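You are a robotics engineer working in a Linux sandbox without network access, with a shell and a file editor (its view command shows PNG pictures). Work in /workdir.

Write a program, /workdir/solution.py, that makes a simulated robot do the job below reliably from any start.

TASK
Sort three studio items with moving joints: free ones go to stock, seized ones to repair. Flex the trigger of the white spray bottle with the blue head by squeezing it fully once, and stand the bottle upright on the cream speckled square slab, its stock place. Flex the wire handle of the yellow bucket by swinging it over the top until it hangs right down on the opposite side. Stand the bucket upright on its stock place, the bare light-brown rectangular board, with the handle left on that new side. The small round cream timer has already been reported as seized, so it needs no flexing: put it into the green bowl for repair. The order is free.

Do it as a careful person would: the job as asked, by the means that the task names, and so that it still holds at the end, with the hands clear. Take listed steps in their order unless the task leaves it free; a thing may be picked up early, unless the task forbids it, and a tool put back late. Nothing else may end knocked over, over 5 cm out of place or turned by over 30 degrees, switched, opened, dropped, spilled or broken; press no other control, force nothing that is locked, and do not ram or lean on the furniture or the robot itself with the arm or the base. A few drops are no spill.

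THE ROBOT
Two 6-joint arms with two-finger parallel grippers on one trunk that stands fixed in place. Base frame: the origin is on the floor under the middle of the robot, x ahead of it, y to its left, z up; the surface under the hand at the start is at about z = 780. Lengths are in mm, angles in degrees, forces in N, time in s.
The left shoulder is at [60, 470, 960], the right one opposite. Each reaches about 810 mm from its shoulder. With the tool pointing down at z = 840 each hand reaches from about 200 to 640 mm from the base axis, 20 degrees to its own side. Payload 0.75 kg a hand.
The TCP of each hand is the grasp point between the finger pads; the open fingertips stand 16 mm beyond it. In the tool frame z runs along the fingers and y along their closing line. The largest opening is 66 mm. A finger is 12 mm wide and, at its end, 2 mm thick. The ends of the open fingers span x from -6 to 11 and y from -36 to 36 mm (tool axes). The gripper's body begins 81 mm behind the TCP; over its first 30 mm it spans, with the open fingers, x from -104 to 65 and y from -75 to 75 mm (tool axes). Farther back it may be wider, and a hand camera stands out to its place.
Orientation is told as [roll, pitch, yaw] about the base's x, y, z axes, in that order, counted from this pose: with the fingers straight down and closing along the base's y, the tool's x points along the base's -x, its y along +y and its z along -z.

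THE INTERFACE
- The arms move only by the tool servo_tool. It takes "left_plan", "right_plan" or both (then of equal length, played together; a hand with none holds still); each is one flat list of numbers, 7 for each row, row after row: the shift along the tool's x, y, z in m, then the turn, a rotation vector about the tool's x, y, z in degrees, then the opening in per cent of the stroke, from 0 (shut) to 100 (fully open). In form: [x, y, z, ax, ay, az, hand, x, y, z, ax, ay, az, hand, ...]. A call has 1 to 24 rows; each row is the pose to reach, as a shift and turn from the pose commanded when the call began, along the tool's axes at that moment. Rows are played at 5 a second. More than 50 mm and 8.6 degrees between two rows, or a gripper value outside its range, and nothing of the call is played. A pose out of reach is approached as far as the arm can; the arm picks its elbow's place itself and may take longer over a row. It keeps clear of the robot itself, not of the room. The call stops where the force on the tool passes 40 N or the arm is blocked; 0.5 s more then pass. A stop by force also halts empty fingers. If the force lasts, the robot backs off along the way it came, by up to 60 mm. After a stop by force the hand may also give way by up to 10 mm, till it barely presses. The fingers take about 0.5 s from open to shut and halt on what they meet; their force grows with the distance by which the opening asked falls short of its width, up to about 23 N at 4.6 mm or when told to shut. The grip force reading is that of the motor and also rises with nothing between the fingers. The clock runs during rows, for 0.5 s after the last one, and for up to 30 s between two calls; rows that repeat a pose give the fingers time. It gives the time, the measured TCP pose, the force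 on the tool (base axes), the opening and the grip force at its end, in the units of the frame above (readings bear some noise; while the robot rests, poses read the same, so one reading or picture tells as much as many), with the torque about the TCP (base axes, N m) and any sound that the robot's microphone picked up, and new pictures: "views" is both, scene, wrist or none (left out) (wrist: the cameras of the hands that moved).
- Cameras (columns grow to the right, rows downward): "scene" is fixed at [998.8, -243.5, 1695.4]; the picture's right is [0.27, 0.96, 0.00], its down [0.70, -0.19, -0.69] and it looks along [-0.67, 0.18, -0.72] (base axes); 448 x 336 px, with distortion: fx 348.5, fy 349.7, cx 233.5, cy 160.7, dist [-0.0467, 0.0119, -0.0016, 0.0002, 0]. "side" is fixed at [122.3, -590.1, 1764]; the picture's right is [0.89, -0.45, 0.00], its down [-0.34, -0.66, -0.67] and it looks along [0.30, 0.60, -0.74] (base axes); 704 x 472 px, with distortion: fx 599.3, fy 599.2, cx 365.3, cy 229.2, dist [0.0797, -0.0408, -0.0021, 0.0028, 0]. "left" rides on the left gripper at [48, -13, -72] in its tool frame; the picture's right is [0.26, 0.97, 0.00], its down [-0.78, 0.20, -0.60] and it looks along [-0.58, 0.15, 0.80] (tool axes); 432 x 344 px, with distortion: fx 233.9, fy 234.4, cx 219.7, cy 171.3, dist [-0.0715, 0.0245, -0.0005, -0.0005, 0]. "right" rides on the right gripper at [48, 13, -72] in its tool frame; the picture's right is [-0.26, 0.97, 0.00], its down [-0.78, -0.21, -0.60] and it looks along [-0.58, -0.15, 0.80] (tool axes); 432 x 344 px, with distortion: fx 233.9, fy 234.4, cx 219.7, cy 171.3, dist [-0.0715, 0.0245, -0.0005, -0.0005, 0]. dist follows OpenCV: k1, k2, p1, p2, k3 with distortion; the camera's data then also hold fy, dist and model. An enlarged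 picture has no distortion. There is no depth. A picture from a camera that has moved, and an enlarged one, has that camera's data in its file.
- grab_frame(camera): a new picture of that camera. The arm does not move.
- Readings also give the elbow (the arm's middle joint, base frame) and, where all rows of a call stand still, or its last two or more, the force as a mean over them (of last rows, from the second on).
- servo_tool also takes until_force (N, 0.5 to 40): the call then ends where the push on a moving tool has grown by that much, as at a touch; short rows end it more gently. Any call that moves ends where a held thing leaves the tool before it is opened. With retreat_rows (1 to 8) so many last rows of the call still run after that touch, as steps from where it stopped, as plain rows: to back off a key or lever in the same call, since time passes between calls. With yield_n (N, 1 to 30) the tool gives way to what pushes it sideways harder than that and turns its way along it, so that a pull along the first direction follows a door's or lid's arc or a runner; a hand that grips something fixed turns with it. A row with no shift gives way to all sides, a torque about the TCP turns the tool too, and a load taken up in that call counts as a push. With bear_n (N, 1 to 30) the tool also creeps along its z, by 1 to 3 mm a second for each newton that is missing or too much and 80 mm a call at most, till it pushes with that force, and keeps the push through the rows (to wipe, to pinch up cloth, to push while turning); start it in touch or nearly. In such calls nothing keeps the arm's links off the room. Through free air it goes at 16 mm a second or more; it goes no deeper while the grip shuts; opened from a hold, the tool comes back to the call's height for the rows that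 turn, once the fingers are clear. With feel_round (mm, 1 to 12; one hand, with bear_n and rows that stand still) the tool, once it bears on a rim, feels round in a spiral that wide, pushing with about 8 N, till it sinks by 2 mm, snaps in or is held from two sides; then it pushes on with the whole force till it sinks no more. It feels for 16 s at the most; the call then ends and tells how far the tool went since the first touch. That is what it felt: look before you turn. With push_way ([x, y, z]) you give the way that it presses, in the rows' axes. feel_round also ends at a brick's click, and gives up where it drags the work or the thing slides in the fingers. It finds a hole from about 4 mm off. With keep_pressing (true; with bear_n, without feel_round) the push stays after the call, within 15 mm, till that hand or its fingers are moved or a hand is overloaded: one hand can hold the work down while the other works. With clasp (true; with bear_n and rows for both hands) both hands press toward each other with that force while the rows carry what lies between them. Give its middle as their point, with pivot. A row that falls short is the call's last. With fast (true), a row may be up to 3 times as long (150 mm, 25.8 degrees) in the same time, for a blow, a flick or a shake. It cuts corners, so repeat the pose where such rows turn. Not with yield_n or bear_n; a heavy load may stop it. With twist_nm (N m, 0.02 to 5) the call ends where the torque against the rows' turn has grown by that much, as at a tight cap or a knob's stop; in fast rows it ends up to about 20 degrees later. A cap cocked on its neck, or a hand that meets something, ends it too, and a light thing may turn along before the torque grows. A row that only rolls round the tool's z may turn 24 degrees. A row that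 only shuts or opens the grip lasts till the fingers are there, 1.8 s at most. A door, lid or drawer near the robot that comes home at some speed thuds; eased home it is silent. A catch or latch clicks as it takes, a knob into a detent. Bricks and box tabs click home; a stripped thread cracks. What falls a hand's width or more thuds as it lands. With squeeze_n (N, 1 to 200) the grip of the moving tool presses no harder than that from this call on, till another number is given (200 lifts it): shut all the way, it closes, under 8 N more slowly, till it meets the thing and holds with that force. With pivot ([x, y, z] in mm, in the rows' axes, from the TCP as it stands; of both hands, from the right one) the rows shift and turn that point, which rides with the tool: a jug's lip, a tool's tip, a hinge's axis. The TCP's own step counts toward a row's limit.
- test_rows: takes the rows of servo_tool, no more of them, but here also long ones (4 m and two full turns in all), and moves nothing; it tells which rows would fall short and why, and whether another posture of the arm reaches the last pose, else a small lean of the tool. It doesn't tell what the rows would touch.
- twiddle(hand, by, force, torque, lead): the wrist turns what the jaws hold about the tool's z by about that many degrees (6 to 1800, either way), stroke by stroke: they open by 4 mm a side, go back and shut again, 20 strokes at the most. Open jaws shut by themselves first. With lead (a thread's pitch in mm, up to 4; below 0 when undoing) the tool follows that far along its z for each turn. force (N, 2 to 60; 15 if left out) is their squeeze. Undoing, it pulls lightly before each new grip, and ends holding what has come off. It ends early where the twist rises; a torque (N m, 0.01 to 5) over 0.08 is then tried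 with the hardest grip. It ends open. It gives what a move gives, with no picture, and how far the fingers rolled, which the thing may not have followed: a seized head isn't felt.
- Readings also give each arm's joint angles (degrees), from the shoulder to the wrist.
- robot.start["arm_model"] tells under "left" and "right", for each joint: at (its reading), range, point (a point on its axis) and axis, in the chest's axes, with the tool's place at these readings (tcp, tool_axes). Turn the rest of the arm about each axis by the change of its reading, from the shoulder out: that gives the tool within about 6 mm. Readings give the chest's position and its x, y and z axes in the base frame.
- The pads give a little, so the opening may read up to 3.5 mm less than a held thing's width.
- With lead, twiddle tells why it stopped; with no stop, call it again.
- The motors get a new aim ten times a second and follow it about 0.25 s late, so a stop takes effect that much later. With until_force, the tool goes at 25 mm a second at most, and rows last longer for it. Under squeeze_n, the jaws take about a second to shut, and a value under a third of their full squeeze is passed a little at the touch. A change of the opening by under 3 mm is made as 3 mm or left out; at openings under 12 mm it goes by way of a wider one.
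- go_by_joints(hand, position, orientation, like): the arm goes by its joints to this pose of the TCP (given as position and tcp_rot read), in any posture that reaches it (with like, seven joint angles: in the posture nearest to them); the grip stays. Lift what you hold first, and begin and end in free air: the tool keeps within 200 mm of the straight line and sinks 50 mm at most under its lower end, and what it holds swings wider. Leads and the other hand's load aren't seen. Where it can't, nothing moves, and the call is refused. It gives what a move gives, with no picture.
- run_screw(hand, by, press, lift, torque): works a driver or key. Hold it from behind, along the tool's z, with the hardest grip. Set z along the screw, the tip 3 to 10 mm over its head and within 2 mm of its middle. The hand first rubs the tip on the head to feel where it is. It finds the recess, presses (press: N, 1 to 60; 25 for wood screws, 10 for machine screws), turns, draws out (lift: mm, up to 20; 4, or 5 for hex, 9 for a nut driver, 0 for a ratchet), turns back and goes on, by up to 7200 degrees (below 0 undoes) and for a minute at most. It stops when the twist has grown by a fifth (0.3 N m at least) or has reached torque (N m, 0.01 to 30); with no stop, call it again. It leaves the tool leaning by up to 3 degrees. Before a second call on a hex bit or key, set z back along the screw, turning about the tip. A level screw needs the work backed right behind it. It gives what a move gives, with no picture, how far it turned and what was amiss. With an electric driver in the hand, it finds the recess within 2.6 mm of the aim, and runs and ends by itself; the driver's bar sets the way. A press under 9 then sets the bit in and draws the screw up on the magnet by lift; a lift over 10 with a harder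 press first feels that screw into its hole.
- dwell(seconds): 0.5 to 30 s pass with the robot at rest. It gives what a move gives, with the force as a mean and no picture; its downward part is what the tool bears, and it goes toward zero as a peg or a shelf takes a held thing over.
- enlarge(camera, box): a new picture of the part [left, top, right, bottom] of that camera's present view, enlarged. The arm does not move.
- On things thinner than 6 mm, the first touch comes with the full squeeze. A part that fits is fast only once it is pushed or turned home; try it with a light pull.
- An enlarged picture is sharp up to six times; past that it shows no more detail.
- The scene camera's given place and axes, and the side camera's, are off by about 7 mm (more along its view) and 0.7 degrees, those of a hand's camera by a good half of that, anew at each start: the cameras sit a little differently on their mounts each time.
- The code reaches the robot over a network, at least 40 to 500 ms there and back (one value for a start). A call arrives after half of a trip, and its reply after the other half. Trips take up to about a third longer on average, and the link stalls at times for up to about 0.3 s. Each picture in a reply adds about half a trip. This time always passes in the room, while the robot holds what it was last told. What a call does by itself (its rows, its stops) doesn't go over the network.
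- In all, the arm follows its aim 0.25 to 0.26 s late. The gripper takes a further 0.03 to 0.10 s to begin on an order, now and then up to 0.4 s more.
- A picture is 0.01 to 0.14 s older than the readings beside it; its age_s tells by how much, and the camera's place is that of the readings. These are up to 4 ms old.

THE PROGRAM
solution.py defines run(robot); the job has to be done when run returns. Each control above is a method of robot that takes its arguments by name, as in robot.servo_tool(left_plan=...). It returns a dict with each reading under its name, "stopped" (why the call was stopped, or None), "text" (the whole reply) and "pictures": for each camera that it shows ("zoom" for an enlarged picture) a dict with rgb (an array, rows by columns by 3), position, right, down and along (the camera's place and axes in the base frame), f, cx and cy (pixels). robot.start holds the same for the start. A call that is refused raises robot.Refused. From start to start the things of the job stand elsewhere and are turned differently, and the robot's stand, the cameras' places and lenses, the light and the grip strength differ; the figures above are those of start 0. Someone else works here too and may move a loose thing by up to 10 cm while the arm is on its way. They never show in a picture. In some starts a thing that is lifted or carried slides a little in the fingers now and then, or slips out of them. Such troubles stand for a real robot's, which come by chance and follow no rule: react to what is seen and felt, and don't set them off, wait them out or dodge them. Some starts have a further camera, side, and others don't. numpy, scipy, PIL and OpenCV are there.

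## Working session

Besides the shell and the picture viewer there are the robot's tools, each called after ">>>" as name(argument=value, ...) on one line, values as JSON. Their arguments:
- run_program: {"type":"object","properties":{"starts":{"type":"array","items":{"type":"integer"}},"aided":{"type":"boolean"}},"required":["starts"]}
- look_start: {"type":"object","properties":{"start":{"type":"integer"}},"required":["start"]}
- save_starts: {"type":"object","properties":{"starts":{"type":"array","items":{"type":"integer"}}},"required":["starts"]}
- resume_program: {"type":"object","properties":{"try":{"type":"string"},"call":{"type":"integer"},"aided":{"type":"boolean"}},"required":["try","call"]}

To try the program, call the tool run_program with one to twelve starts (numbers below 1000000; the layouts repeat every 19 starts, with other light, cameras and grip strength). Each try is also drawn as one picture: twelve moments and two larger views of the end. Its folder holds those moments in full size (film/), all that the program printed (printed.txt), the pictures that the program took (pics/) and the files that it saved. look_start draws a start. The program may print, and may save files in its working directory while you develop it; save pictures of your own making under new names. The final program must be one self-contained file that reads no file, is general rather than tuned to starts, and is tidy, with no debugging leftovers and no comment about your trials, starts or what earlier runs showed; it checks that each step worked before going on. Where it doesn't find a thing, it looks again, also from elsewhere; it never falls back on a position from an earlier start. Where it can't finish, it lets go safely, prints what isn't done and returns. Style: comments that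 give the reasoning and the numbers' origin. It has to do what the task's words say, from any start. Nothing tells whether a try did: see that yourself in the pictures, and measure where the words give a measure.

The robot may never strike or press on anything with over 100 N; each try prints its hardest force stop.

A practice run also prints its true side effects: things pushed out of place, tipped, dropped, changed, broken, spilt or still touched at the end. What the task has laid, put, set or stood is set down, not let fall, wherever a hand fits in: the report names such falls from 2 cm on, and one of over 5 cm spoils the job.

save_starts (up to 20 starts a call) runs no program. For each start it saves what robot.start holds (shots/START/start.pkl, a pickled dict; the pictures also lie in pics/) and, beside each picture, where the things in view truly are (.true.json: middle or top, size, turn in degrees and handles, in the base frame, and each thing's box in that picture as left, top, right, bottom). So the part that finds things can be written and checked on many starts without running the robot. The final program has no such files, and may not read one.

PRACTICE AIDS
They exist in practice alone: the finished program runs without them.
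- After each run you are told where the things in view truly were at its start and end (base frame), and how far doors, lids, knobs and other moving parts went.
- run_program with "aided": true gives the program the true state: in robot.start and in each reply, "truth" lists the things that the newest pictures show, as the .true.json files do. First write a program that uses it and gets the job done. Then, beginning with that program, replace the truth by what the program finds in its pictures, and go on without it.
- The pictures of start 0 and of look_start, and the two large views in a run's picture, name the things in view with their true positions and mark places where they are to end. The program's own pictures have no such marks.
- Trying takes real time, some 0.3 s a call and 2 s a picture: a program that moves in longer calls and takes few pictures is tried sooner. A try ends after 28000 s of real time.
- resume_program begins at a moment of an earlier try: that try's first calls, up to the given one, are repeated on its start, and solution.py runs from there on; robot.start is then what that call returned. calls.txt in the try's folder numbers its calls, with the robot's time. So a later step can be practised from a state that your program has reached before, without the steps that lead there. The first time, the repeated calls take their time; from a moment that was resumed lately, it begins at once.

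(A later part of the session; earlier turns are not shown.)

```bash
cd /workdir/dev; cat parts/30_vision.py parts/40_track.py
```

```text
# ----------------------------------------------------------------------------------------
# Vision: outlines of the shapes are laid over a picture and moved until they lie on edges
# ----------------------------------------------------------------------------------------


def ramp(x, low, high):
    return np.clip((x - low) / (high - low), 0.0, 1.0)


def sample(image, uv, outside=0.0):
    """The image at pixel places of any array shape."""
    flat = np.asarray(uv, np.float32).reshape(-1, 2)
    count = len(flat)
    flat = np.resize(flat, (count // 1024 + 1, 1024, 2))  # remap wants a 2-D map
    got = cv2.remap(image, flat, None, cv2.INTER_LINEAR, borderValue=(outside,) * 4)
    return got.reshape((-1,) + image.shape[2:])[:count].reshape(uv.shape[:-1] + image.shape[2:])


class View:
    """A picture without distortion, its camera, and how much each pixel is of each colour.
    Colours are logarithms of brightness, red/green and yellow/blue, counted from `tint`, the
    table's colour in that camera: this takes out exposure and colour cast."""

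    def __init__(self, pic, tint=None):
        self.f = vec(pic["f"], pic.get("fy", pic["f"]))
        self.c = vec(pic["cx"], pic["cy"])
        self.pos = vec(*pic["position"])
        axes = np.stack([pic["right"], pic["down"], pic["along"]], 1)
        self.rot = Rotation.from_matrix(axes).as_matrix()
        rgb = np.asarray(pic["rgb"], np.float32)
        self.size = vec(rgb.shape[1], rgb.shape[0])
        if "dist" in pic:
            k = np.array([[self.f[0], 0, self.c[0]], [0, self.f[1], self.c[1]], [0, 0, 1]])
            rgb = cv2.undistort(rgb, k, vec(*pic["dist"]))
        self.rgb = cv2.GaussianBlur(rgb, (0, 0), 0.8)
        r, g, b = np.moveaxis(self.rgb, 2, 0)
        # Hue counts for more than brightness in an edge: shadows change brightness only.
        self.shade = np.dstack([(r + g + b) / 3, 3 * (r - g), r + g - 2 * b])
        r, g, b = np.log(r + 4), np.log(g + 4), np.log(b + 4)
        self.logs = np.dstack([(r + g + b) / 3, r - g, (r + g) / 2 - b])
        self.tint = self.table_colour() if tint is None else tint
        self.maps = {}
        self.covered = None

    def table_colour(self):
        """The brighter half of what lies in the work area is mostly bare table."""
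        grid = np.mgrid[280:700:10, -800:800:10, TABLE_Z:TABLE_Z + 1].reshape(3, -1).T
        seen = sample(self.logs, self.project(grid))
        seen = seen[seen[:, 0] > 4.0]
        return np.median(seen[seen[:, 0] >= np.median(seen[:, 0])], axis=0)

    def colour(self, name):
        """About 1 on things of that colour and 0 elsewhere; the numbers are the things'
        measured colours, with room for shade and gloss."""
        if name not in self.maps:
            light, red, yellow = np.moveaxis(self.logs - self.tint, 2, 0)

            def near(red0, yellow0, red_room, yellow_room):
                off = np.hypot((red - red0) / red_room, (yellow - yellow0) / yellow_room)
                return ramp(off, 1.5, 0.75)

            def pale():
                return near(0, 0, 0.12, 0.17) * ramp(light, -1.0, -0.7)

            self.maps[name] = {
                "dark": lambda: ramp(light, -0.8, -1.05) * near(-0.06, -0.12, 0.17, 0.22),
                "yellow": lambda: ramp(yellow, 0.35, 0.7) * near(0.17, yellow, 0.25, 1),
                "green": lambda: ramp(red, -0.1, -0.2) * ramp(yellow - 0.7 * red, -0.04, 0.04),
                "blue": lambda: near(-0.3, -0.5, 0.11, 0.22) * ramp(light, -0.25, -0.55),
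                "white": lambda: near(-0.06, -0.08, 0.2, 0.3) * ramp(light, -1.4, -1.0),
                # Shade deepens the table's own hue (yellow = 1.6 red); cream lies off that line.
                "cream": lambda: pale() * np.clip((yellow - 1.6 * red) / 0.035, -1, 2),
                "brown": lambda: pale() * np.clip(48 * red - 9 * yellow + 0.9 * light, -1, 4),
            }[name]().astype(np.float32)
        return self.maps[name]

    def contrast(self, name, inside, outside):
        """How well the colours at pairs of pixels suit the edge of a thing of that colour."""
        colour = sample(self.colour(name), inside)
        step = colour - sample(self.colour(name), outside)
        if name == "white":  # the wall and the table are as pale, so shade has to count too
            change = np.linalg.norm(sample(self.shade, inside) - sample(self.shade, outside), axis=-1)
            step = np.maximum(step, 0.7 * colour * ramp(change, 6, 30))
        return step

    def pixels(self, local):
        """Pixel places of points given in the camera's frame."""
        return self.c + self.f * local[..., :2] / np.maximum(local[..., 2:], 5.0)

    def project(self, points):
        return self.pixels((points - self.pos) @ self.rot)

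    def cover(self, shape, rot, shift):
        """Marks what the fingers, or a thing in them, hide from a hand camera."""
        if self.covered is None:
            self.covered = np.zeros(self.rgb.shape[:2], np.float32)
        for _, corners in shape.parts:
            hull = cv2.convexHull(np.int32(self.pixels(corners @ rot.T + shift) + 0.5))
            cv2.fillConvexPoly(self.covered, hull, 1.0)
            cv2.polylines(self.covered, [hull], True, 1.0, 3)
        # The head's shaded underside is as dark as the robot; only their places tell them apart.
        self.maps["blue"] = np.maximum(self.colour("blue"), 0.7 * self.colour("dark")) * (1 - self.covered)

    def hidden(self, uv, name):
        """1 where a thing of this colour can't be judged: the picture ends, or the robot is in
        the way, or, for the flat board, the bucket."""
        masks = [] if self.covered is None else [self.covered]
        if name != "dark" and not (masks and name in ("blue", "white")):
            masks.append(self.colour("dark"))
        if name == "brown":
            masks.append(self.colour("yellow"))
        outside = np.any((uv < 1) | (uv > self.size - 2), axis=-1)
        return np.max([outside] + [sample(mask, uv) for mask in masks], axis=0)


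def outline(view, shape, rot, shift, count):
    """About `count` points on the shape's outline, for rot and shift from the shape's frame
    to the camera's: the points (shape's frame), their outward normals in the picture, and
    their colours. A part is covered by those listed before it and those of its own colour."""
    hulls = []
    for _, corners in shape.parts:
        uv = view.pixels(corners @ rot.T + shift)
        order = cv2.convexHull(uv.astype(np.float32), returnPoints=False)[:, 0]
        side = np.roll(uv[order], -1, 0) - uv[order]
        length = np.linalg.norm(side, axis=1) + 1e-9
        hulls.append((corners[order], uv[order], side[:, ::-1] * (1, -1) / length[:, None], length))
    # Small parts are sampled as closely as their size calls for; far-flung ones more thinly.
    spacing = [np.sqrt(h[3].sum()) for h in hulls]
    points, normals, names = [], [], []
    for i, (corners, _, normal, length) in enumerate(hulls):
        name = shape.parts[i][0]
        n = int(count * spacing[i] / sum(spacing)) + 4
        ends = np.cumsum(length)
        at = (np.arange(n) + 0.5) * ends[-1] / n
        j = np.searchsorted(ends, at)
        left = ((ends[j] - at) / length[j])[:, None]
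        found = corners[j] * left + corners[(j + 1) % len(corners)] * (1 - left)
        local = found @ rot.T + shift
        uv, keep = view.pixels(local), local[:, 2] > 20
        for k, (_, start, outward, _) in enumerate(hulls):
            if k < i or (k > i and shape.parts[k][0] == name):
                keep &= (uv @ outward.T - np.sum(start * outward, 1)).max(1) > 0.5
        points.append(found[keep])
        normals.append(normal[j][keep])
        names += [name] * int(keep.sum())
    return np.concatenate(points), np.concatenate(normals), np.array(names, str)


def sweep(view, shape, rot, shift, moves, grain):
    """For each of `moves` (camera's frame), how well colour changes across the outline."""
    name = shape.parts[0][0]
    core = view.pixels(shape.core @ rot.T + shift + moves[:, None])
    filled = ramp(sample(view.colour(name), core), 0.1, 0.6).sum(1)
    filled /= np.sum(1 - view.hidden(core, name), 1) + 0.5
    score = np.zeros(len(moves))
    worth = np.flatnonzero(filled > 0.3)
    if not len(worth):
        return score
    points, normals, names = outline(view, shape, rot, shift, 50 * len(shape.parts) ** 0.5)
    local = points @ rot.T + shift + moves[worth, None]
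    uv = view.pixels(local)
    across = normals * np.maximum(1.2, 0.9 * grain * view.f[0] / local[..., 2:])
    total, count = 0.0, 0
    for name in set(names) - {"plain"}:
        inside, outside = (uv[:, names == name] + k * across[:, names == name] for k in (-1, 1))
        step = np.clip(view.contrast(name, inside, outside), -0.3, 1)
        hidden = view.hidden(inside, name)
        total = total + np.sum(step * (1 - hidden) + 0.2 * hidden, 1)
        count += inside.shape[1]
    score[worth] = total / max(count, 1) * np.minimum(filled[worth] / 0.75, 1)
    return score


def edges_near(view, uv, normals, names, reach, margin):
    """Along each normal: the places of edges (pixels from the outline) and how likely each
    is the one sought, by its sharpness and by the colours `margin` pixels to either side."""
    at = np.arange(-reach, reach + 0.1, 0.5)
    line = uv[:, None] + at[None, :, None] * normals[:, None]
    along = normals[:, None, ::-1] * (1, -1)
    shade = sum(sample(view.shade, line + k * along) for k in (-1.2, 0, 1.2)) / 3
    slope = np.linalg.norm(shade[:, 2:] - shade[:, :-2], axis=-1)
    before, peak, after = slope[:, :-2], slope[:, 1:-1], slope[:, 2:]
    is_peak = (peak >= before) & (peak > after)
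    place = at[2:-2] + is_peak * 0.25 * (before - after) / np.minimum(before + after - 2 * peak, -1e-6)
    weight = is_peak * peak**2 / (peak**2 + 9.0)
    for name in set(names):
        rows = names == name
        inside, outside = (line[rows, 2:-2] + k * margin * normals[rows, None] for k in (-1, 1))
        if name == "plain":
            weight[rows] *= 0.5 * peak[rows] / (peak[rows] + 4.0)
        else:
            weight[rows] *= np.clip(view.contrast(name, inside, outside), 0, 1)
        # An edge against something that may be in front could be that thing's own edge.
        weight[rows] *= (1 - view.hidden(inside, name)) * (1 - 0.7 * view.hidden(outside, name))
    return place, weight


def fit(view, shape, placed, start, mean, cov, grain):
    """Gauss-Newton fit of the outline to edges, from coarse to fine. placed(x) gives rot and
    shift into the camera's frame; mean and cov are what is known of x beforehand.
    Returns x, its covariance, and the share of the visible coloured outline that fits."""
    x, prior = np.array(start, float), np.linalg.inv(cov)
    rot, shift = placed(x)
    pixel = view.f[0] / max((shape.core.mean(0) @ rot.T + shift)[2], 40.0)  # per mm
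    fine = max(0.8, 0.12 * shape.grain * pixel)
    margin = max(2.0, 0.3 * shape.grain * pixel)
    for blur in np.r_[np.geomspace(max(0.8 * grain * pixel, 2 * fine), fine, 7), fine, fine]:
        rot, shift = placed(x)
        points, normals, names = outline(view, shape, rot, shift, 150 * len(shape.parts) ** 0.5)
        if len(points) < 10:
            return x, cov, 0.0
        uv = view.pixels(points @ rot.T + shift)
        place, weight = edges_near(view, uv, normals, names, 3 * blur + 1.5, margin)
        weight = weight * np.exp(-place**2 / (2 * blur**2))
        found = weight.sum(1)
        offset = (weight * place).sum(1) / (found + 1e-9)
        # Neighbouring points err together, so about four of them count as one measurement.
        trust = found / (found + 0.2) / (4 * blur**2)
        jac = np.empty((len(points), len(x)))
        for i, dx in enumerate(0.05 * np.eye(len(x))):
            rot, shift = placed(x + dx)
            jac[:, i] = np.sum((view.pixels(points @ rot.T + shift) - uv) * normals, 1) / 0.05
        info = jac.T @ (trust[:, None] * jac) + prior
        x = x + np.linalg.solve(info, 1.3 * jac.T @ (trust * offset) + 1.3 * prior @ (mean - x))
    coloured = names != "plain"
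    clear = 1 - view.hidden(uv - margin * normals, shape.parts[0][0])[coloured]
    good = np.minimum(found / 0.35, 1)[coloured]
    # The fewer points are in sight, the less they prove.
    return x, np.linalg.inv(info), float(good.sum() / (0.75 * clear.sum() + 0.25 * len(clear) + 1))


def standing(view):
    """placed() for x = (x, y, z, yaw) of a thing that stands upright."""
    return lambda x: (view.rot.T @ rot_z(x[3]), view.rot.T @ (x[:3] - view.pos))


def search(view, shape, middle, half, keep=3):
    """The best places (score, [x, y, z, yaw]) for a shape within `half` (x, y) of `middle`.
    An outline is drawn once for each turn and each tile of up to 200 mm, and slid about."""
    grain = shape.grain
    turns = np.arange(0, shape.period, 10 if shape.period == 360 else 7.5) if shape.period else [0]
    counts = np.ceil(vec(*half) / 100)
    dx, dy = half / counts
    tile = np.mgrid[-dx:dx:grain, -dy:dy:grain, 0:1].reshape(3, -1).T
    found = []
    for i, j in itertools.product(*(np.arange(1 - n, n, 2) for n in counts)):
        centre = middle[:3] + (i * dx, j * dy, 0)
        for yaw in turns:
            score = sweep(view, shape, *standing(view)(vec(*centre, yaw)), tile @ view.rot, grain)
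            best = int(np.argmax(score))
            found.append((score[best], vec(*(centre + tile[best]), yaw)))
    chosen = []
    for score, pose in sorted(found, key=lambda item: -item[0]):
        if len(chosen) < keep and all(norm(pose[:2] - p[:2]) > 40 for _, p in chosen):
            chosen.append((score, pose))
    return chosen


class Eye:
    """A hand camera. Its place on the gripper is a few millimetres off the one it reports,
    so it is measured once against the fingertips."""

    def __init__(self, pic, pos, rot, gap):
        view = View(pic)
        self.tint = view.tint
        self.told = (rot.T @ (view.pos - pos), rot.T @ view.rot)
        fingers = finger_shape(gap)

        def placed(x):
            mount = turn(x[3:]) @ self.told[1]
            return mount.T, -mount.T @ (self.told[0] + x[:3])

        moves = np.mgrid[-10:11, -10:11, -8:9:2].reshape(3, -1).T.astype(float)
        score = sweep(view, fingers, *placed(np.zeros(6)), -moves @ self.told[1], 1.5)
        x, _, self.support = fit(view, fingers, placed, np.r_[moves[np.argmax(score)], 0, 0, 0],
                                 np.zeros(6), np.diag([3, 3, 3, 0.3, 0.3, 0.3]) ** 2, 1.5)
        self.pos, self.rot = self.told[0] + x[:3], turn(x[3:]) @ self.told[1]

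    def view(self, pic, gap, held=None):
        """The picture with the camera's true place on the tool, and the tool's read pose."""
        view = View(pic, self.tint)
        rot = view.rot @ self.told[1].T
        view.tcp = view.pos - rot @ self.told[0]
        view.pos, view.rot = view.tcp + rot @ self.pos, rot @ self.rot
        view.cover(finger_shape(gap), self.rot.T, -self.rot.T @ self.pos)
        if held:
            shape, axes, origin = held
            view.cover(shape, self.rot.T @ axes, self.rot.T @ (origin - self.pos))
        return view


class Track:
    """Where a standing thing is as one hand has to reckon it. The hand truly lies up to
    25 mm and 6 degrees from its readings, but that error changes slowly. So the state is
    the thing's place in the frame of the readings (x, y, z, yaw) and the turn that takes
    the read tool axes to the true ones; each picture refines both."""

    def __init__(self, shape, pose):
        self.shape = shape
        self.x = np.r_[pose, 0.0, 0.0, 0.0]
        self.cov = np.diag([20, 20, 12, 2.5, 2.5, 2.5, 2.5]) ** 2
        self.last = None

    @property
    def pos(self):
        return self.x[:3]

    @property
    def yaw(self):
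        return self.x[3]

    def to_hand(self, point, rot):
        """The pose to read for the tool to be truly at `point` of the thing, with axes
        `rot` in the thing's frame."""
        frame = rot_z(self.yaw)
        return self.pos + frame @ point, turn(-self.x[4:]) @ frame @ rot

    @staticmethod
    def seen_by(view):
        def placed(x):
            true = turn(x[4:])
            rot = true @ view.rot
            return rot.T @ rot_z(x[3]), rot.T @ (x[:3] - view.tcp - true @ (view.pos - view.tcp))
        return placed

    def update(self, view, reach):
        """Looks for the thing within `reach` mm of where it was. Returns how far it was from
        there, or None if it isn't seen."""
        placed = self.seen_by(view)
        cov = self.cov.copy()
        if self.last is not None:
            # The error of the readings drifts with the way the hand has gone since.
            way = norm(view.tcp - self.last.tcp) + 3 * norm(rotvec_of(view.rot @ self.last.rot.T))
            cov += np.diag([0.7 + 0.04 * way] * 3 + [0.2] + [0.3 + 0.006 * way] * 3) ** 2
        grain = max(0.6 * self.shape.grain, reach / 20)
        side = np.arange(-reach, reach + 1, grain)
        moves = np.array(np.meshgrid(side, side, side[abs(side) <= 30])).reshape(3, -1).T
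        score = sweep(view, self.shape, *placed(self.x), moves @ turn(self.x[4:]) @ view.rot, grain)
        move = moves[np.argmax(score - 0.0007 * np.linalg.norm(moves * (1, 1, 3), axis=1))]
        if norm(move) > 10:  # farther than drift explains: let the picture alone tell the place
            turned = 0 if self.last is None else 0.2 * norm(move)
            cov += np.diag([norm(move)] * 2 + [5, turned, 0, 0, 0]) ** 2
        x, cov, self.support = fit(view, self.shape, placed, self.x + np.r_[move, 0, 0, 0, 0],
                                   self.x, cov, grain)
        if self.support < 0.35:
            return None
        off = norm(x[:3] - self.pos)
        self.x, self.cov, self.last = x, cov, view
        return off
```

```bash
cd /workdir/dev; cat parts/50_arm.py parts/60_survey.py parts/70_job.py
```

```text
# ----------------------------------------------------------------------------------------
# The arms
# ----------------------------------------------------------------------------------------

STROKE = 66.0


class Trouble(Exception):
    """A step did not work out; the job is looked at afresh."""


# Points that stand for the open gripper (tool frame): fingertips, finger roots and body.
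GRIPPER = np.array([(4, y, 16) for y in (-36, 36)]
                   + list(itertools.product((-24, 24), (-63, 63), (-50,)))
                   + list(itertools.product((-104, -20, 65), (-75, 0, 75), (-81, -140))), float)
LINK_RADIUS = 45.0


def room_around(points, obstacles):
    """The least distance from points to upright cylinders (x, y, radius, top)."""
    x, y, radius, top = np.reshape(obstacles, (-1, 4)).T[:, :, None]
    beside = np.hypot(points[:, 0] - x, points[:, 1] - y) - radius
    return float(np.maximum(beside, points[:, 2] - top).min(initial=1000.0))


def clearance(hand, path, obstacles):
    """The least distance of gripper and forearm from the obstacles and the table."""
    obstacles = [*obstacles, (0, 0, 1e4, TABLE_Z)]
    frames = [forward(hand, q) for q in path]
    gripper = np.concatenate([GRIPPER @ rot.T + pos for pos, rot, _, _ in frames])
    forearm = np.concatenate([np.linspace(elbow, wrist, 6) for _, _, elbow, wrist in frames])
    return min(room_around(gripper, obstacles), room_around(forearm, obstacles) - LINK_RADIUS)


def joint_path(hand, postures):
    """Steps of 30 mm and 7 degrees at most from each posture to the next."""
    path = []
    for a, b in zip(postures, postures[1:]):
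        frames = [forward(hand, q) for q in np.linspace(a, b, 11)]
        way = sum(max(norm(f[0] - g[0]), 4.3 * norm(rotvec_of(f[1] @ g[1].T)))
                  for f, g in zip(frames, frames[1:]))
        path += list(np.linspace(a, b, int(max(way / 30, np.abs(b - a).max() / 7)) + 2)[1:])
    return path


def postures_for(hand, poses, spare, obstacles):
    """Joint angles for a run of poses, all with the wrist the same way round, or None if
    one is out of reach or within a centimetre of an obstacle."""
    options = []
    for pose in poses:
        options.append(inverse(hand, *pose, spare))
        if not options[-1]:
            return None
    for first in sorted(options[0], key=lambda q: abs(q[3])):
        path = [first]
        for found in options[1:]:
            path += [q for q in found if np.abs(q - path[-1]).max() < 60][:1]
        if len(path) == len(poses) and clearance(hand, path, obstacles) > 10:
            return path
    return None


class Arm:
    """One arm. Its joints are soft: each rests short of its command by a sag and by its
    friction, on the side it last moved to. Moves are given as joint angles to be read, and
    are sent with that lag added."""

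    def __init__(self, robot, hand):
        self.robot, self.hand = robot, hand
        self.read(robot.start)
        self.home = self.q
        self.side = np.zeros(6)
        self.opening = STROKE
        self.eye = Eye(robot.start["pictures"][hand], self.pos, self.rot, self.gap)

    def read(self, reply):
        self.q = np.delete(vec(*reply[self.hand + "_joint angles"]), 2)
        self.pos = vec(*reply[self.hand + "_position"])
        self.rot = Rotation.from_euler("xyz", reply[self.hand + "_tcp_rot"],
                                       degrees=True).as_matrix() @ TOOL_DOWN
        self.gap = reply[self.hand + "_finger_gap"]
        self.grip = reply[self.hand + "_finger_force"]
        self.force = vec(*reply[self.hand + "_wrist_force"])

    def command(self, q, side):
        """The pose to command for the joints to come to rest at q. The shoulder's sag and
        friction grow with the hand's lever (fitted to free moves); the friction is taken a
        sixth too low, so that a joint never overshoots."""
        pos, _, _, wrist = forward(self.hand, q)
        lever = norm(((pos + wrist) / 2 - SHOULDER[self.hand])[:2]) / 1000
        sag = vec(0, 0.4 - 3.6 * lever, 0, 0, 0, 0)
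        friction = vec(0.1, 1.85 * lever, 0.32, 0.1, 0.18, 0.12)
        return forward(self.hand, q + sag + side * friction)[:2]

    def joints_for(self, pos, rot, near=None):
        near = self.q if near is None else near
        found = inverse(self.hand, pos, rot)
        if not found:
            raise Trouble(f"the {self.hand} hand can't reach {np.round(pos)}")
        return min(found, key=lambda q: np.abs(q - near).sum())

    def line(self, pos, rot, step=25.0):
        """Joint angles along a straight move, `step` mm (or a quarter as many degrees) apart."""
        spin = rotvec_of(rot @ self.rot.T)
        count = int(max(norm(pos - self.pos), 4 * norm(spin)) / step) + 1
        path = [self.q]
        for share in np.arange(1, count + 1) / count:
            path.append(self.joints_for(self.pos + share * (pos - self.pos),
                                        turn(share * spin) @ self.rot, path[-1]))
        return path[1:]

    def play(self, path, opening=None, **options):
        """Runs through the joint angles in `path`. Returns why it was stopped, or None."""
        self.opening = self.opening if opening is None else opening
        poses, anchor = [self.command(self.q, self.side)], self.q
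        for q in path:
            moving = np.abs(q - anchor) > 0.07
            side = np.where(moving, np.sign(q - anchor), self.side)
            if side[1] != self.side[1]:  # take up the shoulder's play before the rest sets off
                poses.append(self.command(anchor, side))
            poses.append(self.command(q, side))
            self.side, anchor = side, np.where(moving, q, anchor)
        steps = [poses[0]]
        for (a, rot_a), (b, rot_b) in zip(poses, poses[1:] + poses[-1:]):
            spin = rotvec_of(rot_b @ rot_a.T)
            count = int(max(norm(b - a) / 45, norm(spin) / 8)) + 1
            steps += [(a + k / count * (b - a), turn(k / count * spin) @ rot_a)
                      for k in range(1, count + 1)]
        while len(steps) > 1:
            (origin, axes), rows = steps[0], []
            for pos, rot in steps[1:25]:
                rows += [*(pos - origin) @ axes / 1000, *rotvec_of(axes.T @ rot),
                         100 * self.opening / STROKE]
            reply = self.robot.servo_tool(**{self.hand + "_plan": [float(v) for v in rows]},
                                          views="none", **options)
            self.read(reply)
            if reply["stopped"]:
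                self.side = vec(0, 1, 0, 0, 0, 0)  # the command is reset, and the shoulder sags
                return reply["stopped"]
            steps = steps[24:]
        return None

    def follow(self, path, opening=None, **options):
        stopped = self.play(path, opening, **options)
        if stopped:
            raise Trouble(f"the {self.hand} arm was stopped: {stopped}")

    def move(self, pos, rot, step=25.0, opening=None, within=None):
        """A straight move; with `within`, corrected till the reading is that near."""
        self.follow(self.line(pos, rot, step), opening)
        for _ in range(4 if within else 0):
            if norm(self.pos - pos) > within:
                self.follow(self.line(pos, rot, step))

    def fingers(self, opening, squeeze=200):
        self.follow([self.q] * 4, opening, squeeze_n=squeeze)

    def look(self, held=None):
        """`held`: shape, axes and origin (tool frame) of a thing that blocks the view."""
        pic = self.robot.grab_frame(camera=self.hand)["pictures"][self.hand]
        return self.eye.view(pic, self.gap, held)

    def travel(self, goal, obstacles, opening=None):
        """Goes by the joints to the posture `goal`: directly if that keeps clear, else by way
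        of the start's raised shoulder and elbow, where the hand passes over everything."""
        raised = [np.r_[q[0], self.home[1:3], q[3:]] for q in (self.q, goal)]
        paths = [joint_path(self.hand, [self.q, *via, goal])
                 for via in ([], raised[:1], raised[1:], raised)]
        enough = min(50, clearance(self.hand, [self.q, goal], obstacles) - 5)
        self.follow(max(paths, key=lambda p: min(enough, clearance(self.hand, p, obstacles))), opening)
        if np.abs(self.q - goal).max() > 20:
            raise Trouble(f"the {self.hand} arm took another posture")


# ----------------------------------------------------------------------------------------
# Where the things are
# ----------------------------------------------------------------------------------------

THINGS = {"timer": TIMER, "bowl": BOWL, "bottle": BOTTLE, "slab": SLAB, "bucket": BUCKET, "board": BOARD}
# Radius and height of an upright cylinder round each thing that an arm could strike.
BULK = {"timer": (TIMER_RADIUS, TIMER_HEIGHT), "bowl": (BOWL_RADIUS, BOWL_FLOOR + TIMER_HEIGHT),
        "bottle": (60.0, 204.0), "bucket": (HANDLE_RADIUS + 5, BUCKET_HEIGHT)}
WORK_MIDDLE, WORK_HALF = vec(450, 0, TABLE_Z), (300, 600)  # the table within the arms' reach
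# Quality of a sighting: true ones mostly score over SURE, chance fits under LIKELY.
SURE, LIKELY, FAINT = 0.7, 0.55, 0.4


class Survey:
    """Finds things with the fixed cameras, and with the hands' where those fail. A camera
    places everything up to 35 mm off, but all alike; so each camera's sightings are kept
    apart, and the way from a thing to its goal is taken within one camera."""

    def __init__(self, robot, arms):
        self.robot, self.arms = robot, arms
        pictures = robot.start["pictures"]
        self.tints = {camera: View(pic).tint for camera, pic in pictures.items()}
        self.fixed = [camera for camera in pictures if camera not in arms]
        self.seen = {}
        self.raised = None  # the bucket's turn, while its handle may be standing up

    def place(self, name):
        """[x, y, z, yaw]: the mean of the sightings, with the turn of the best."""
        poses = list(self.seen[name].values())
        return np.r_[np.mean(poses, axis=0)[:3], poses[0][3]]

    def way(self, name, goal):
        """The level shift that takes one thing onto another."""
        ways = [self.seen[goal][c] - pose for c, pose in self.seen[name].items() if c in self.seen[goal]]
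        return np.mean(ways or [self.place(goal) - self.place(name)], axis=0)[:3] * (1, 1, 0)

    def obstacles(self, but=None):
        found = [(*self.place(name)[:2], radius, TABLE_Z + height)
                 for name, (radius, height) in BULK.items() if name in self.seen and name != but]
        if self.raised is not None and but != "bucket":
            for y in (-110, -55, 0, 55, 110):
                x, y, z = rot_z(self.raised) @ (0, y, np.sqrt(160**2 - y**2)) + self.place("bucket")[:3]
                found.append((x, y, 30, z + HINGE_HEIGHT))
        return found

    def look(self, camera):
        return View(self.robot.grab_frame(camera=camera)["pictures"][camera], self.tints[camera])

    def close_up(self, camera, view, shape, pose):
        rot, shift = standing(view)(pose)
        uv = view.pixels(np.concatenate([corners for _, corners in shape.parts]) @ rot.T + shift)
        middle = (uv.min(0) + uv.max(0)) / 2
        half = np.maximum(0.65 * np.ptp(uv, axis=0).max(), view.size / 14)
        box = np.r_[np.clip(middle - half, 0, view.size - 20), np.clip(middle + half, 20, view.size)]
        reply = self.robot.enlarge(camera=camera, box=[int(v) for v in box])
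        return View(reply["pictures"]["zoom"], self.tints[camera])

    def check(self, camera, view, shape, pose, half):
        """(quality, pose) of the best match near a pose, in an enlarged picture."""
        zoom, z = self.close_up(camera, view, shape, pose), pose[2]
        score, pose = search(zoom, shape, pose, (half, half))[0]
        for _ in range(2):  # the second round starts nearer, and so finds the finer edges
            pose, _, support = fit(zoom, shape, standing(zoom), pose, np.r_[pose[:2], z, pose[3]],
                                   np.diag([20, 20, 1, 15]) ** 2, shape.grain)
        return (score + support) / 2, pose

    def sight(self, camera, shape, middle, half):
        """(quality, pose) of the best match in one camera."""
        view, found = self.look(camera), [(0.0, None)]
        for score, pose in search(view, shape, middle, half):
            if score > 0.1 and found[-1][0] < SURE:
                found.append(self.check(camera, view, shape, pose, 30))
        return max(found, key=lambda item: item[0])

    def note(self, name, sightings, least):
        """Keeps the best sighting, if it is good enough, and those that agree with it."""
        ranked = sorted(sightings.items(), key=lambda item: -item[1][0])
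        quality, best = ranked[0][1]
        if quality < least:
            return False
        self.seen[name] = {camera: pose for camera, (score, pose) in ranked
                           if score >= FAINT and norm(pose[:2] - best[:2]) < 70}
        return True

    def refresh(self, name, middle=None, least=LIKELY):
        """Looks again near a place (where the thing was, if none is given); no arm moves."""
        middle = self.place(name) if middle is None else middle
        return self.note(name, {c: self.sight(c, THINGS[name], middle, (130, 130)) for c in self.fixed}, least)

    def confirm(self, name):
        """Makes sure of a goal that may be partly hidden by now; such a one is measured badly,
        so its old place stands unless another fits clearly better. Returns whether it does."""
        if name not in self.seen:
            self.find(name)
            return False
        best = 0.0
        for camera, pose in self.seen[name].items():
            if camera in self.fixed and best < LIKELY:
                quality, now = self.check(camera, self.look(camera), THINGS[name], pose, 8)
                best = max(best, quality if norm(now[:2] - pose[:2]) < 20 else 0.0)
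        return best >= LIKELY or not self.refresh(name, least=max(LIKELY, best + 0.15))

    def find(self, name, rise=0.0):
        """Looks everywhere for a thing whose foot is `rise` over the table."""
        where = (THINGS[name], WORK_MIDDLE + rise * UP, WORK_HALF)
        sightings = {camera: self.sight(camera, *where) for camera in self.fixed}
        if self.note(name, sightings, LIKELY):
            return self.place(name)
        for inward, arm in itertools.product((45, 15), self.arms.values()):
            # The start's posture, turned inward and with the camera tipped farther down.
            arm.travel(arm.home + (inward, 0, 0, 0, 10, 0), self.obstacles())
            sightings[arm.hand, inward] = self.sight(arm.hand, *where)
            sightings.update({camera: self.sight(camera, *where) for camera in self.fixed})
            arm.travel(arm.home, self.obstacles())
            if self.note(name, sightings, LIKELY):
                return self.place(name)
        if not self.note(name, sightings, FAINT):
            raise Trouble(f"the {name} is not to be seen")
        return self.place(name)


# ----------------------------------------------------------------------------------------
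# What the three jobs share. A station is a tool pose (point, axes) in a thing's own frame.
# ----------------------------------------------------------------------------------------

# Degrees kept free at each joint's stop when planning. The widest leaves 30 mm of reach for
# the errors of cameras and readings; narrower ones are taken only if nothing else will do.
SPARES = (12, 7, 3)
CARRY_HEIGHT = 32.0  # clears slab and board when the readings are 10 mm off; a slip falls little


def placed_at(pose, stations):
    frame = rot_z(pose[3])
    return [(pose[:3] + frame @ point, frame @ rot) for point, rot in stations]


def between(a, b, count=6):
    """Poses (x, y, z, yaw) of a thing along a straight carry."""
    return np.linspace(a, np.r_[b[:3], a[3] + wrap(b[3] - a[3])], count)


class Job:
    """Base of the three jobs: attempt() does what is left to do, or raises Trouble."""

    def __init__(self, arms, survey):
        self.arms, self.survey = arms, survey
        self.arm = None  # the arm that is at work
        self.origin = None  # the pose at which it picked up what it holds

    def arms_by_distance(self, pose):
        return sorted(self.arms.values(), key=lambda arm: norm(pose[:3] - SHOULDER[arm.hand]))

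    def set_out(self, arm, posture, opening=STROKE):
        if self.arm not in (None, arm):
            self.withdraw()
        self.arm = arm
        arm.travel(posture, self.survey.obstacles(), opening)

    def watch(self, track, name, reach, held=None):
        if track.update(self.arm.look(held), reach) is None:
            raise Trouble(f"the {name} is no longer where it was")

    def close_in(self, track, name, stations, within, held=None):
        """Goes from station to station, looking again at each. At the last it stays until a
        new picture finds the tool `within` mm of its aim, so the thing is at rest, too."""
        for station in stations[:-1]:
            self.arm.move(*track.to_hand(*station), within=4)
            self.watch(track, name, 18, held)
        for _ in range(4):
            self.arm.move(*track.to_hand(*stations[-1]), step=12, within=within)
            self.watch(track, name, 12, held)
            off = norm(track.to_hand(*stations[-1])[0] - self.arm.pos)
            if off < 1.3 * within:
                return
        if off > 3 * within:
            raise Trouble(f"the hand does not settle at the {name}")

    def pick_up(self, name, width, height):
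        """Shuts the fingers on something `width` wide (the pads give by up to 3.5 mm)."""
        arm = self.arm
        arm.fingers(0)
        if not width - 5 < arm.gap < width + 3:
            raise Trouble(f"the fingers missed the {name}")
        self.origin = (arm.pos, arm.rot, arm.gap)
        self.carry(arm.pos + height * UP, arm.rot, step=8)

    def holds(self):
        return self.origin is not None and abs(self.arm.gap - self.origin[2]) < 6

    def carry(self, pos, rot, step=14):
        self.arm.move(pos, rot, step, within=3)
        if not self.holds():
            raise Trouble("the load has slipped out")

    def set_down(self, level):
        """Lowers the load till it is felt to stand, which should be with the TCP at `level`.
        The arm gives about 3 mm for each newton, so the command must go well below that."""
        arm = self.arm
        # The first centimetre goes unfelt: the joints' friction changes sides there.
        arm.follow(arm.line(arm.pos - max(8, arm.pos[2] - level - 20) * UP, arm.rot, 6))
        arm.play(arm.line(np.r_[arm.pos[:2], level - 40], arm.rot, 3), until_force=6)
        if arm.pos[2] > level + 15:
            arm.play(arm.line(np.r_[arm.pos[:2], level - 25], arm.rot, 3), until_force=6)
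        if arm.pos[2] > level + 15:
            raise Trouble("the load came to rest too high")

    def let_go(self, opening):
        self.origin = None
        self.arm.fingers(opening)
        if self.arm.gap < opening - 5:
            self.arm.fingers(opening)

    def withdraw(self):
        """Draws the fingers straight back, as far as the arm can, and goes home."""
        arm = self.arm
        for back in (90, 60, 30):
            if inverse(arm.hand, arm.pos - back * arm.rot[:, 2], arm.rot):
                arm.move(arm.pos - back * arm.rot[:, 2], arm.rot, step=14)
                break
        arm.travel(arm.home, self.survey.obstacles())
        self.arm = None

    def recover(self):
        """Puts back what is still held and clears the hand away."""
        arm = self.arm
        if arm is None:
            return
        try:
            if self.holds():
                pos, rot, _ = self.origin
                self.carry(np.r_[arm.pos[:2], max(arm.pos[2], pos[2] + CARRY_HEIGHT)], arm.rot)
                self.carry(np.r_[pos[:2], arm.pos[2]], rot)
                self.set_down(pos[2])
        except Trouble as trouble:
            print(trouble)
        self.let_go(min(STROKE, arm.gap + 14))
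        self.withdraw()
```

```bash
cd /workdir/dev; cat parts/72_timer.py parts/74_bottle.py; cat parts/90_run.py
```

```text
# ----------------------------------------------------------------------------------------
# The timer: taken from above by its body, below the seized dial
# ----------------------------------------------------------------------------------------

TIMER_GRIP = 36.0  # TCP over its foot: the fingertips then close 20 mm above that
OVER_BOWL = TIMER_GRIP + BOWL_HEIGHT + 28


def from_above(*points):
    return [(vec(*point), aim(0, 90)) for point in points]


class TimerJob(Job):
    title = "timer into the bowl"
    # The camera looks ahead of the fingers, so the first looks are taken from behind.
    approach = from_above((-70, 0, 220), (-30, 0, 145), (0, 0, 105), (0, 0, 86))
    entry = from_above((0, 0, 66), (0, 0, TIMER_GRIP))
    delivery = from_above((12, 0, OVER_BOWL), (0, 0, OVER_BOWL - 10), (0, 0, TIMER_GRIP + BOWL_FLOOR))

    def heading_at(self, arm, name, stations, obstacles, spare):
        """The thing's pose with a turn that suits the gripper, and the first posture."""
        place = self.survey.place(name)
        for twist in (0, 25, -25, 50, -50, 80, -80):
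            pose = np.r_[place[:3], heading(place[:3] - SHOULDER[arm.hand]) + twist]
            path = postures_for(arm.hand, placed_at(pose, stations), spare, obstacles)
            if path:
                return pose, path[0]
        return None

    def plan(self):
        for spare, arm in itertools.product(SPARES, self.arms_by_distance(self.survey.place("timer"))):
            pick = self.heading_at(arm, "timer", self.approach + self.entry,
                                   self.survey.obstacles(but="timer"), spare)
            drop = self.heading_at(arm, "bowl", self.delivery[:2], self.survey.obstacles(), spare)
            if pick and drop:
                return arm, *pick, drop[0]
        raise Trouble("no arm reaches both timer and bowl")

    def attempt(self):
        self.survey.confirm("bowl")
        self.survey.find("timer")
        if norm(self.survey.way("timer", "bowl")) < BOWL_RADIUS - TIMER_RADIUS:
            return
        arm, timer, posture, bowl = self.plan()
        self.set_out(arm, posture)
        track = Track(TIMER, timer)
        self.watch(track, "timer", 60)
        # The timer is only 4 mm narrower than the open fingers.
        self.close_in(track, "timer", self.approach[1:], 1.0)
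        arm.move(*track.to_hand(*self.entry[0]), step=8, within=1.2)
        self.watch(track, "timer", 8)
        arm.move(*track.to_hand(*self.entry[1]), step=8)
        self.pick_up("timer", 2 * TIMER_RADIUS, OVER_BOWL - TIMER_GRIP)
        goal = self.deliver(track, bowl[3])
        self.let_go(STROKE)
        self.check(goal)
        self.withdraw()

    def deliver(self, timer, yaw):
        held = (TIMER, TOOL_DOWN, vec(0, 0, TIMER_GRIP))
        for _ in range(3):
            bowl = Track(BOWL, np.r_[timer.pos + self.survey.way("timer", "bowl"), yaw])
            bowl.x[4:] = timer.x[4:]
            self.carry(*bowl.to_hand(*self.delivery[0]))
            try:
                self.watch(bowl, "bowl", 36, held)
                self.close_in(bowl, "bowl", self.delivery[1:2], 3.0, held)
            except Trouble:
                if not self.holds() or self.survey.confirm("bowl"):
                    raise
            else:
                self.set_down(bowl.to_hand(*self.delivery[2])[0][2])
                return bowl
        raise Trouble("the hand camera does not find the bowl")

    def check(self, bowl):
        self.arm.move(*bowl.to_hand(*from_above((0, 0, OVER_BOWL))[0]), step=12)
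        self.arm.move(*bowl.to_hand(*self.approach[0]))
        timer = Track(TIMER, bowl.x[:4] + (0, 0, BOWL_FLOOR, 0))
        timer.x[4:] = bowl.x[4:]
        view = self.arm.look()
        if (bowl.update(view, 30) is None or timer.update(view, 30) is None
                or norm((timer.pos - bowl.pos)[:2]) > BOWL_RADIUS - TIMER_RADIUS):
            raise Trouble("the timer is not seen in the bowl")
        self.survey.seen.pop("timer")


# ----------------------------------------------------------------------------------------
# The spray bottle: squeezed from the side where it stands, then carried by its neck
# ----------------------------------------------------------------------------------------

NECK_HEIGHT, NECK_WIDTH, NECK_OPENING = 146.0, 30.0, 44.0
# From the collar's back to the trigger is 60 mm at rest and about 51 mm at its stop.
SQUEEZED_GAP = (44.0, 55.0)


def from_side(azimuth, x, steps):
    """Stations for (distance of the fingertips from the point x, height) pairs. The slight
    dip keeps the wrist up; the camera is underneath and sees head and trigger from below."""
    rot = aim(azimuth, 6)
    return [(vec(x, 0, z) - (16 + away) * rot[:, 2] * (1, 1, 0), rot) for away, z in steps]


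def squeeze_stations(azimuth):
    """One finger passes behind the collar, the other before the trigger: high up, where the
    two are nearest. Then they sink, to press the trigger with a longer lever."""
    return (from_side(azimuth, 14.3, [(110, 178), (60, 174), (30, 172), (16, 171), (7, 171)])
            + from_side(azimuth, 15.5, [(-5, 169)]) + from_side(azimuth, 16.5, [(-12, 160)]))


def neck_stations(azimuth):
    return from_side(azimuth, 0, [(110, 165), (60, 152), (24, NECK_HEIGHT), (-12, NECK_HEIGHT)])


class BottleJob(Job):
    title = "spray bottle flexed and on the slab"
    flexed = False

    def squeeze_plan(self, pose):
        obstacles = self.survey.obstacles(but="bottle")
        for spare, arm, azimuth in itertools.product(SPARES[:2], self.arms_by_distance(pose),
                                                     (-88, 88, -82, 82, -94, 94)):
            path = postures_for(arm.hand, placed_at(pose, squeeze_stations(azimuth)), spare, obstacles)
            if path:
                return arm, azimuth, path[0]
        return None

    def carry_plans(self, pose, goal):
        """Ways to take the bottle by its neck, from any side but the trigger's, to a point."""
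        obstacles = self.survey.obstacles(but="bottle")
        if room_around(np.linspace(pose[:3], goal, 12), obstacles) < 45:
            return
        for spare, arm, azimuth in itertools.product(SPARES[:2], self.arms_by_distance(goal),
                                                     (-88, 88, -100, 100, -65, 65, -35, 35, 0)):
            stations = neck_stations(azimuth)
            pick = placed_at(pose, stations)
            if not postures_for(arm.hand, pick, spare, obstacles):
                continue
            for twist in (0, 20, -20, 40, -40, 60, -60):
                end = np.r_[goal, pose[3] + twist]
                way = [placed_at(p, stations)[-1] for p in between(pose, end)]
                path = postures_for(arm.hand, pick + way + placed_at(end, stations[::-1]), spare, obstacles)
                if path:
                    yield arm, azimuth, path[0], end

    def relay_plan(self, pose, will_do):
        """A carry to a place on the bare board from where the next step can be done."""
        self.survey.confirm("board")
        board = self.survey.place("board")
        for x, y in ((40, 60), (0, 0), (-40, 60), (40, -60), (-40, -60)):
            spot = board[:3] + rot_z(board[3] % 180 if board[3] % 180 < 90 else board[3] % 180 - 180) @ (x, y, BOARD_TOP)
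            for plan in itertools.islice(self.carry_plans(pose, spot), 12):
                if will_do(plan[-1]):
                    return plan
        raise Trouble("no arm can get at the bottle")

    def attempt(self):
        for _ in range(5):
            self.survey.confirm("slab")
            slab = self.survey.place("slab")[:3] + SLAB_TOP * UP
            pose = self.survey.find("bottle")
            if norm(self.survey.way("bottle", "slab")) < 90:
                pose = self.survey.find("bottle", SLAB_TOP)
            # Its foot is 34 mm in radius and the slab 90 mm: this leaves 20 mm to the edge.
            if self.flexed and norm(self.survey.way("bottle", "slab")) < 36:
                return
            if not self.flexed:
                plan = self.squeeze_plan(pose)
                if plan:
                    self.squeeze(pose, *plan)
                else:
                    self.move(pose, "board", *self.relay_plan(pose, self.squeeze_plan))
            else:
                def to_slab(start):
                    return next(self.carry_plans(start, slab), None)
                plan = to_slab(pose)
                if plan:
                    self.move(pose, "slab", *plan)
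                else:
                    self.move(pose, "board", *self.relay_plan(pose, to_slab))
            self.withdraw()
        raise Trouble("the bottle is not on the slab")

    def squeeze(self, pose, arm, azimuth, posture):
        stations = squeeze_stations(azimuth)
        self.set_out(arm, posture)
        track = Track(BOTTLE, pose)
        self.watch(track, "bottle", 54)
        self.close_in(track, "bottle", stations[1:-2], 1.0)
        for station in stations[-2:]:
            arm.move(*track.to_hand(*station), step=4, within=2)
        arm.fingers(0)
        arm.fingers(0)
        self.flexed = SQUEEZED_GAP[0] < arm.gap < SQUEEZED_GAP[1]
        self.let_go(STROKE)
        if not self.flexed:
            raise Trouble("the trigger did not go to its stop")
        arm.move(*track.to_hand(*stations[-2]), step=6)

    def move(self, pose, onto, arm, azimuth, posture, end):
        stations = neck_stations(azimuth)
        self.set_out(arm, posture, NECK_OPENING)
        track = Track(BOTTLE, pose)
        self.watch(track, "bottle", 54)
        self.close_in(track, "bottle", stations[1:-1], 2.0)
        arm.move(*track.to_hand(*stations[-1]), step=8, within=2)
        self.pick_up("bottle", NECK_WIDTH, CARRY_HEIGHT)
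        start, beside = track.x[:4].copy(), end[:3] - self.survey.place(onto)[:3]
        for _ in range(3):  # the goal may be moved while the bottle is on its way
            way = self.survey.way("bottle", onto)
            track.x[:4] = start + np.r_[way + beside * (1, 1, 0), end[3] - pose[3]]
            track.x[2] = start[2] + end[2] - pose[2]
            pos, rot = track.to_hand(*stations[-1])
            self.carry(np.r_[pos[:2], arm.pos[2]], rot)
            if self.survey.confirm(onto):
                break
        self.set_down(pos[2])
        self.let_go(NECK_OPENING)
        self.survey.seen["bottle"] = {"hand": end}


# ----------------------------------------------------------------------------------------


def see_through(job, robot):
    """Tries a job until it is done. Returns whether it is."""
    for _ in range(6):
        try:
            job.attempt()
            return True
        except (Trouble, robot.Refused) as trouble:
            print(f"{job.title}: {trouble}; looking again")
        for _ in range(3):
            try:
                job.recover()
                break
            except (Trouble, robot.Refused) as trouble:
                print(f"{job.title}: {trouble}")
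    return False


def run(robot):
    arms = {hand: Arm(robot, hand) for hand in ("left", "right")}
    survey = Survey(robot, arms)
    for name in THINGS:
        try:
            survey.find(name)
        except Trouble as trouble:
            print(trouble)
    # The bucket comes last: on the board it would stand in the way to the other two.
    for kind in (TimerJob, BottleJob, BucketJob):
        print("done:" if see_through(kind(arms, survey), robot) else "NOT done:", kind.title)
```

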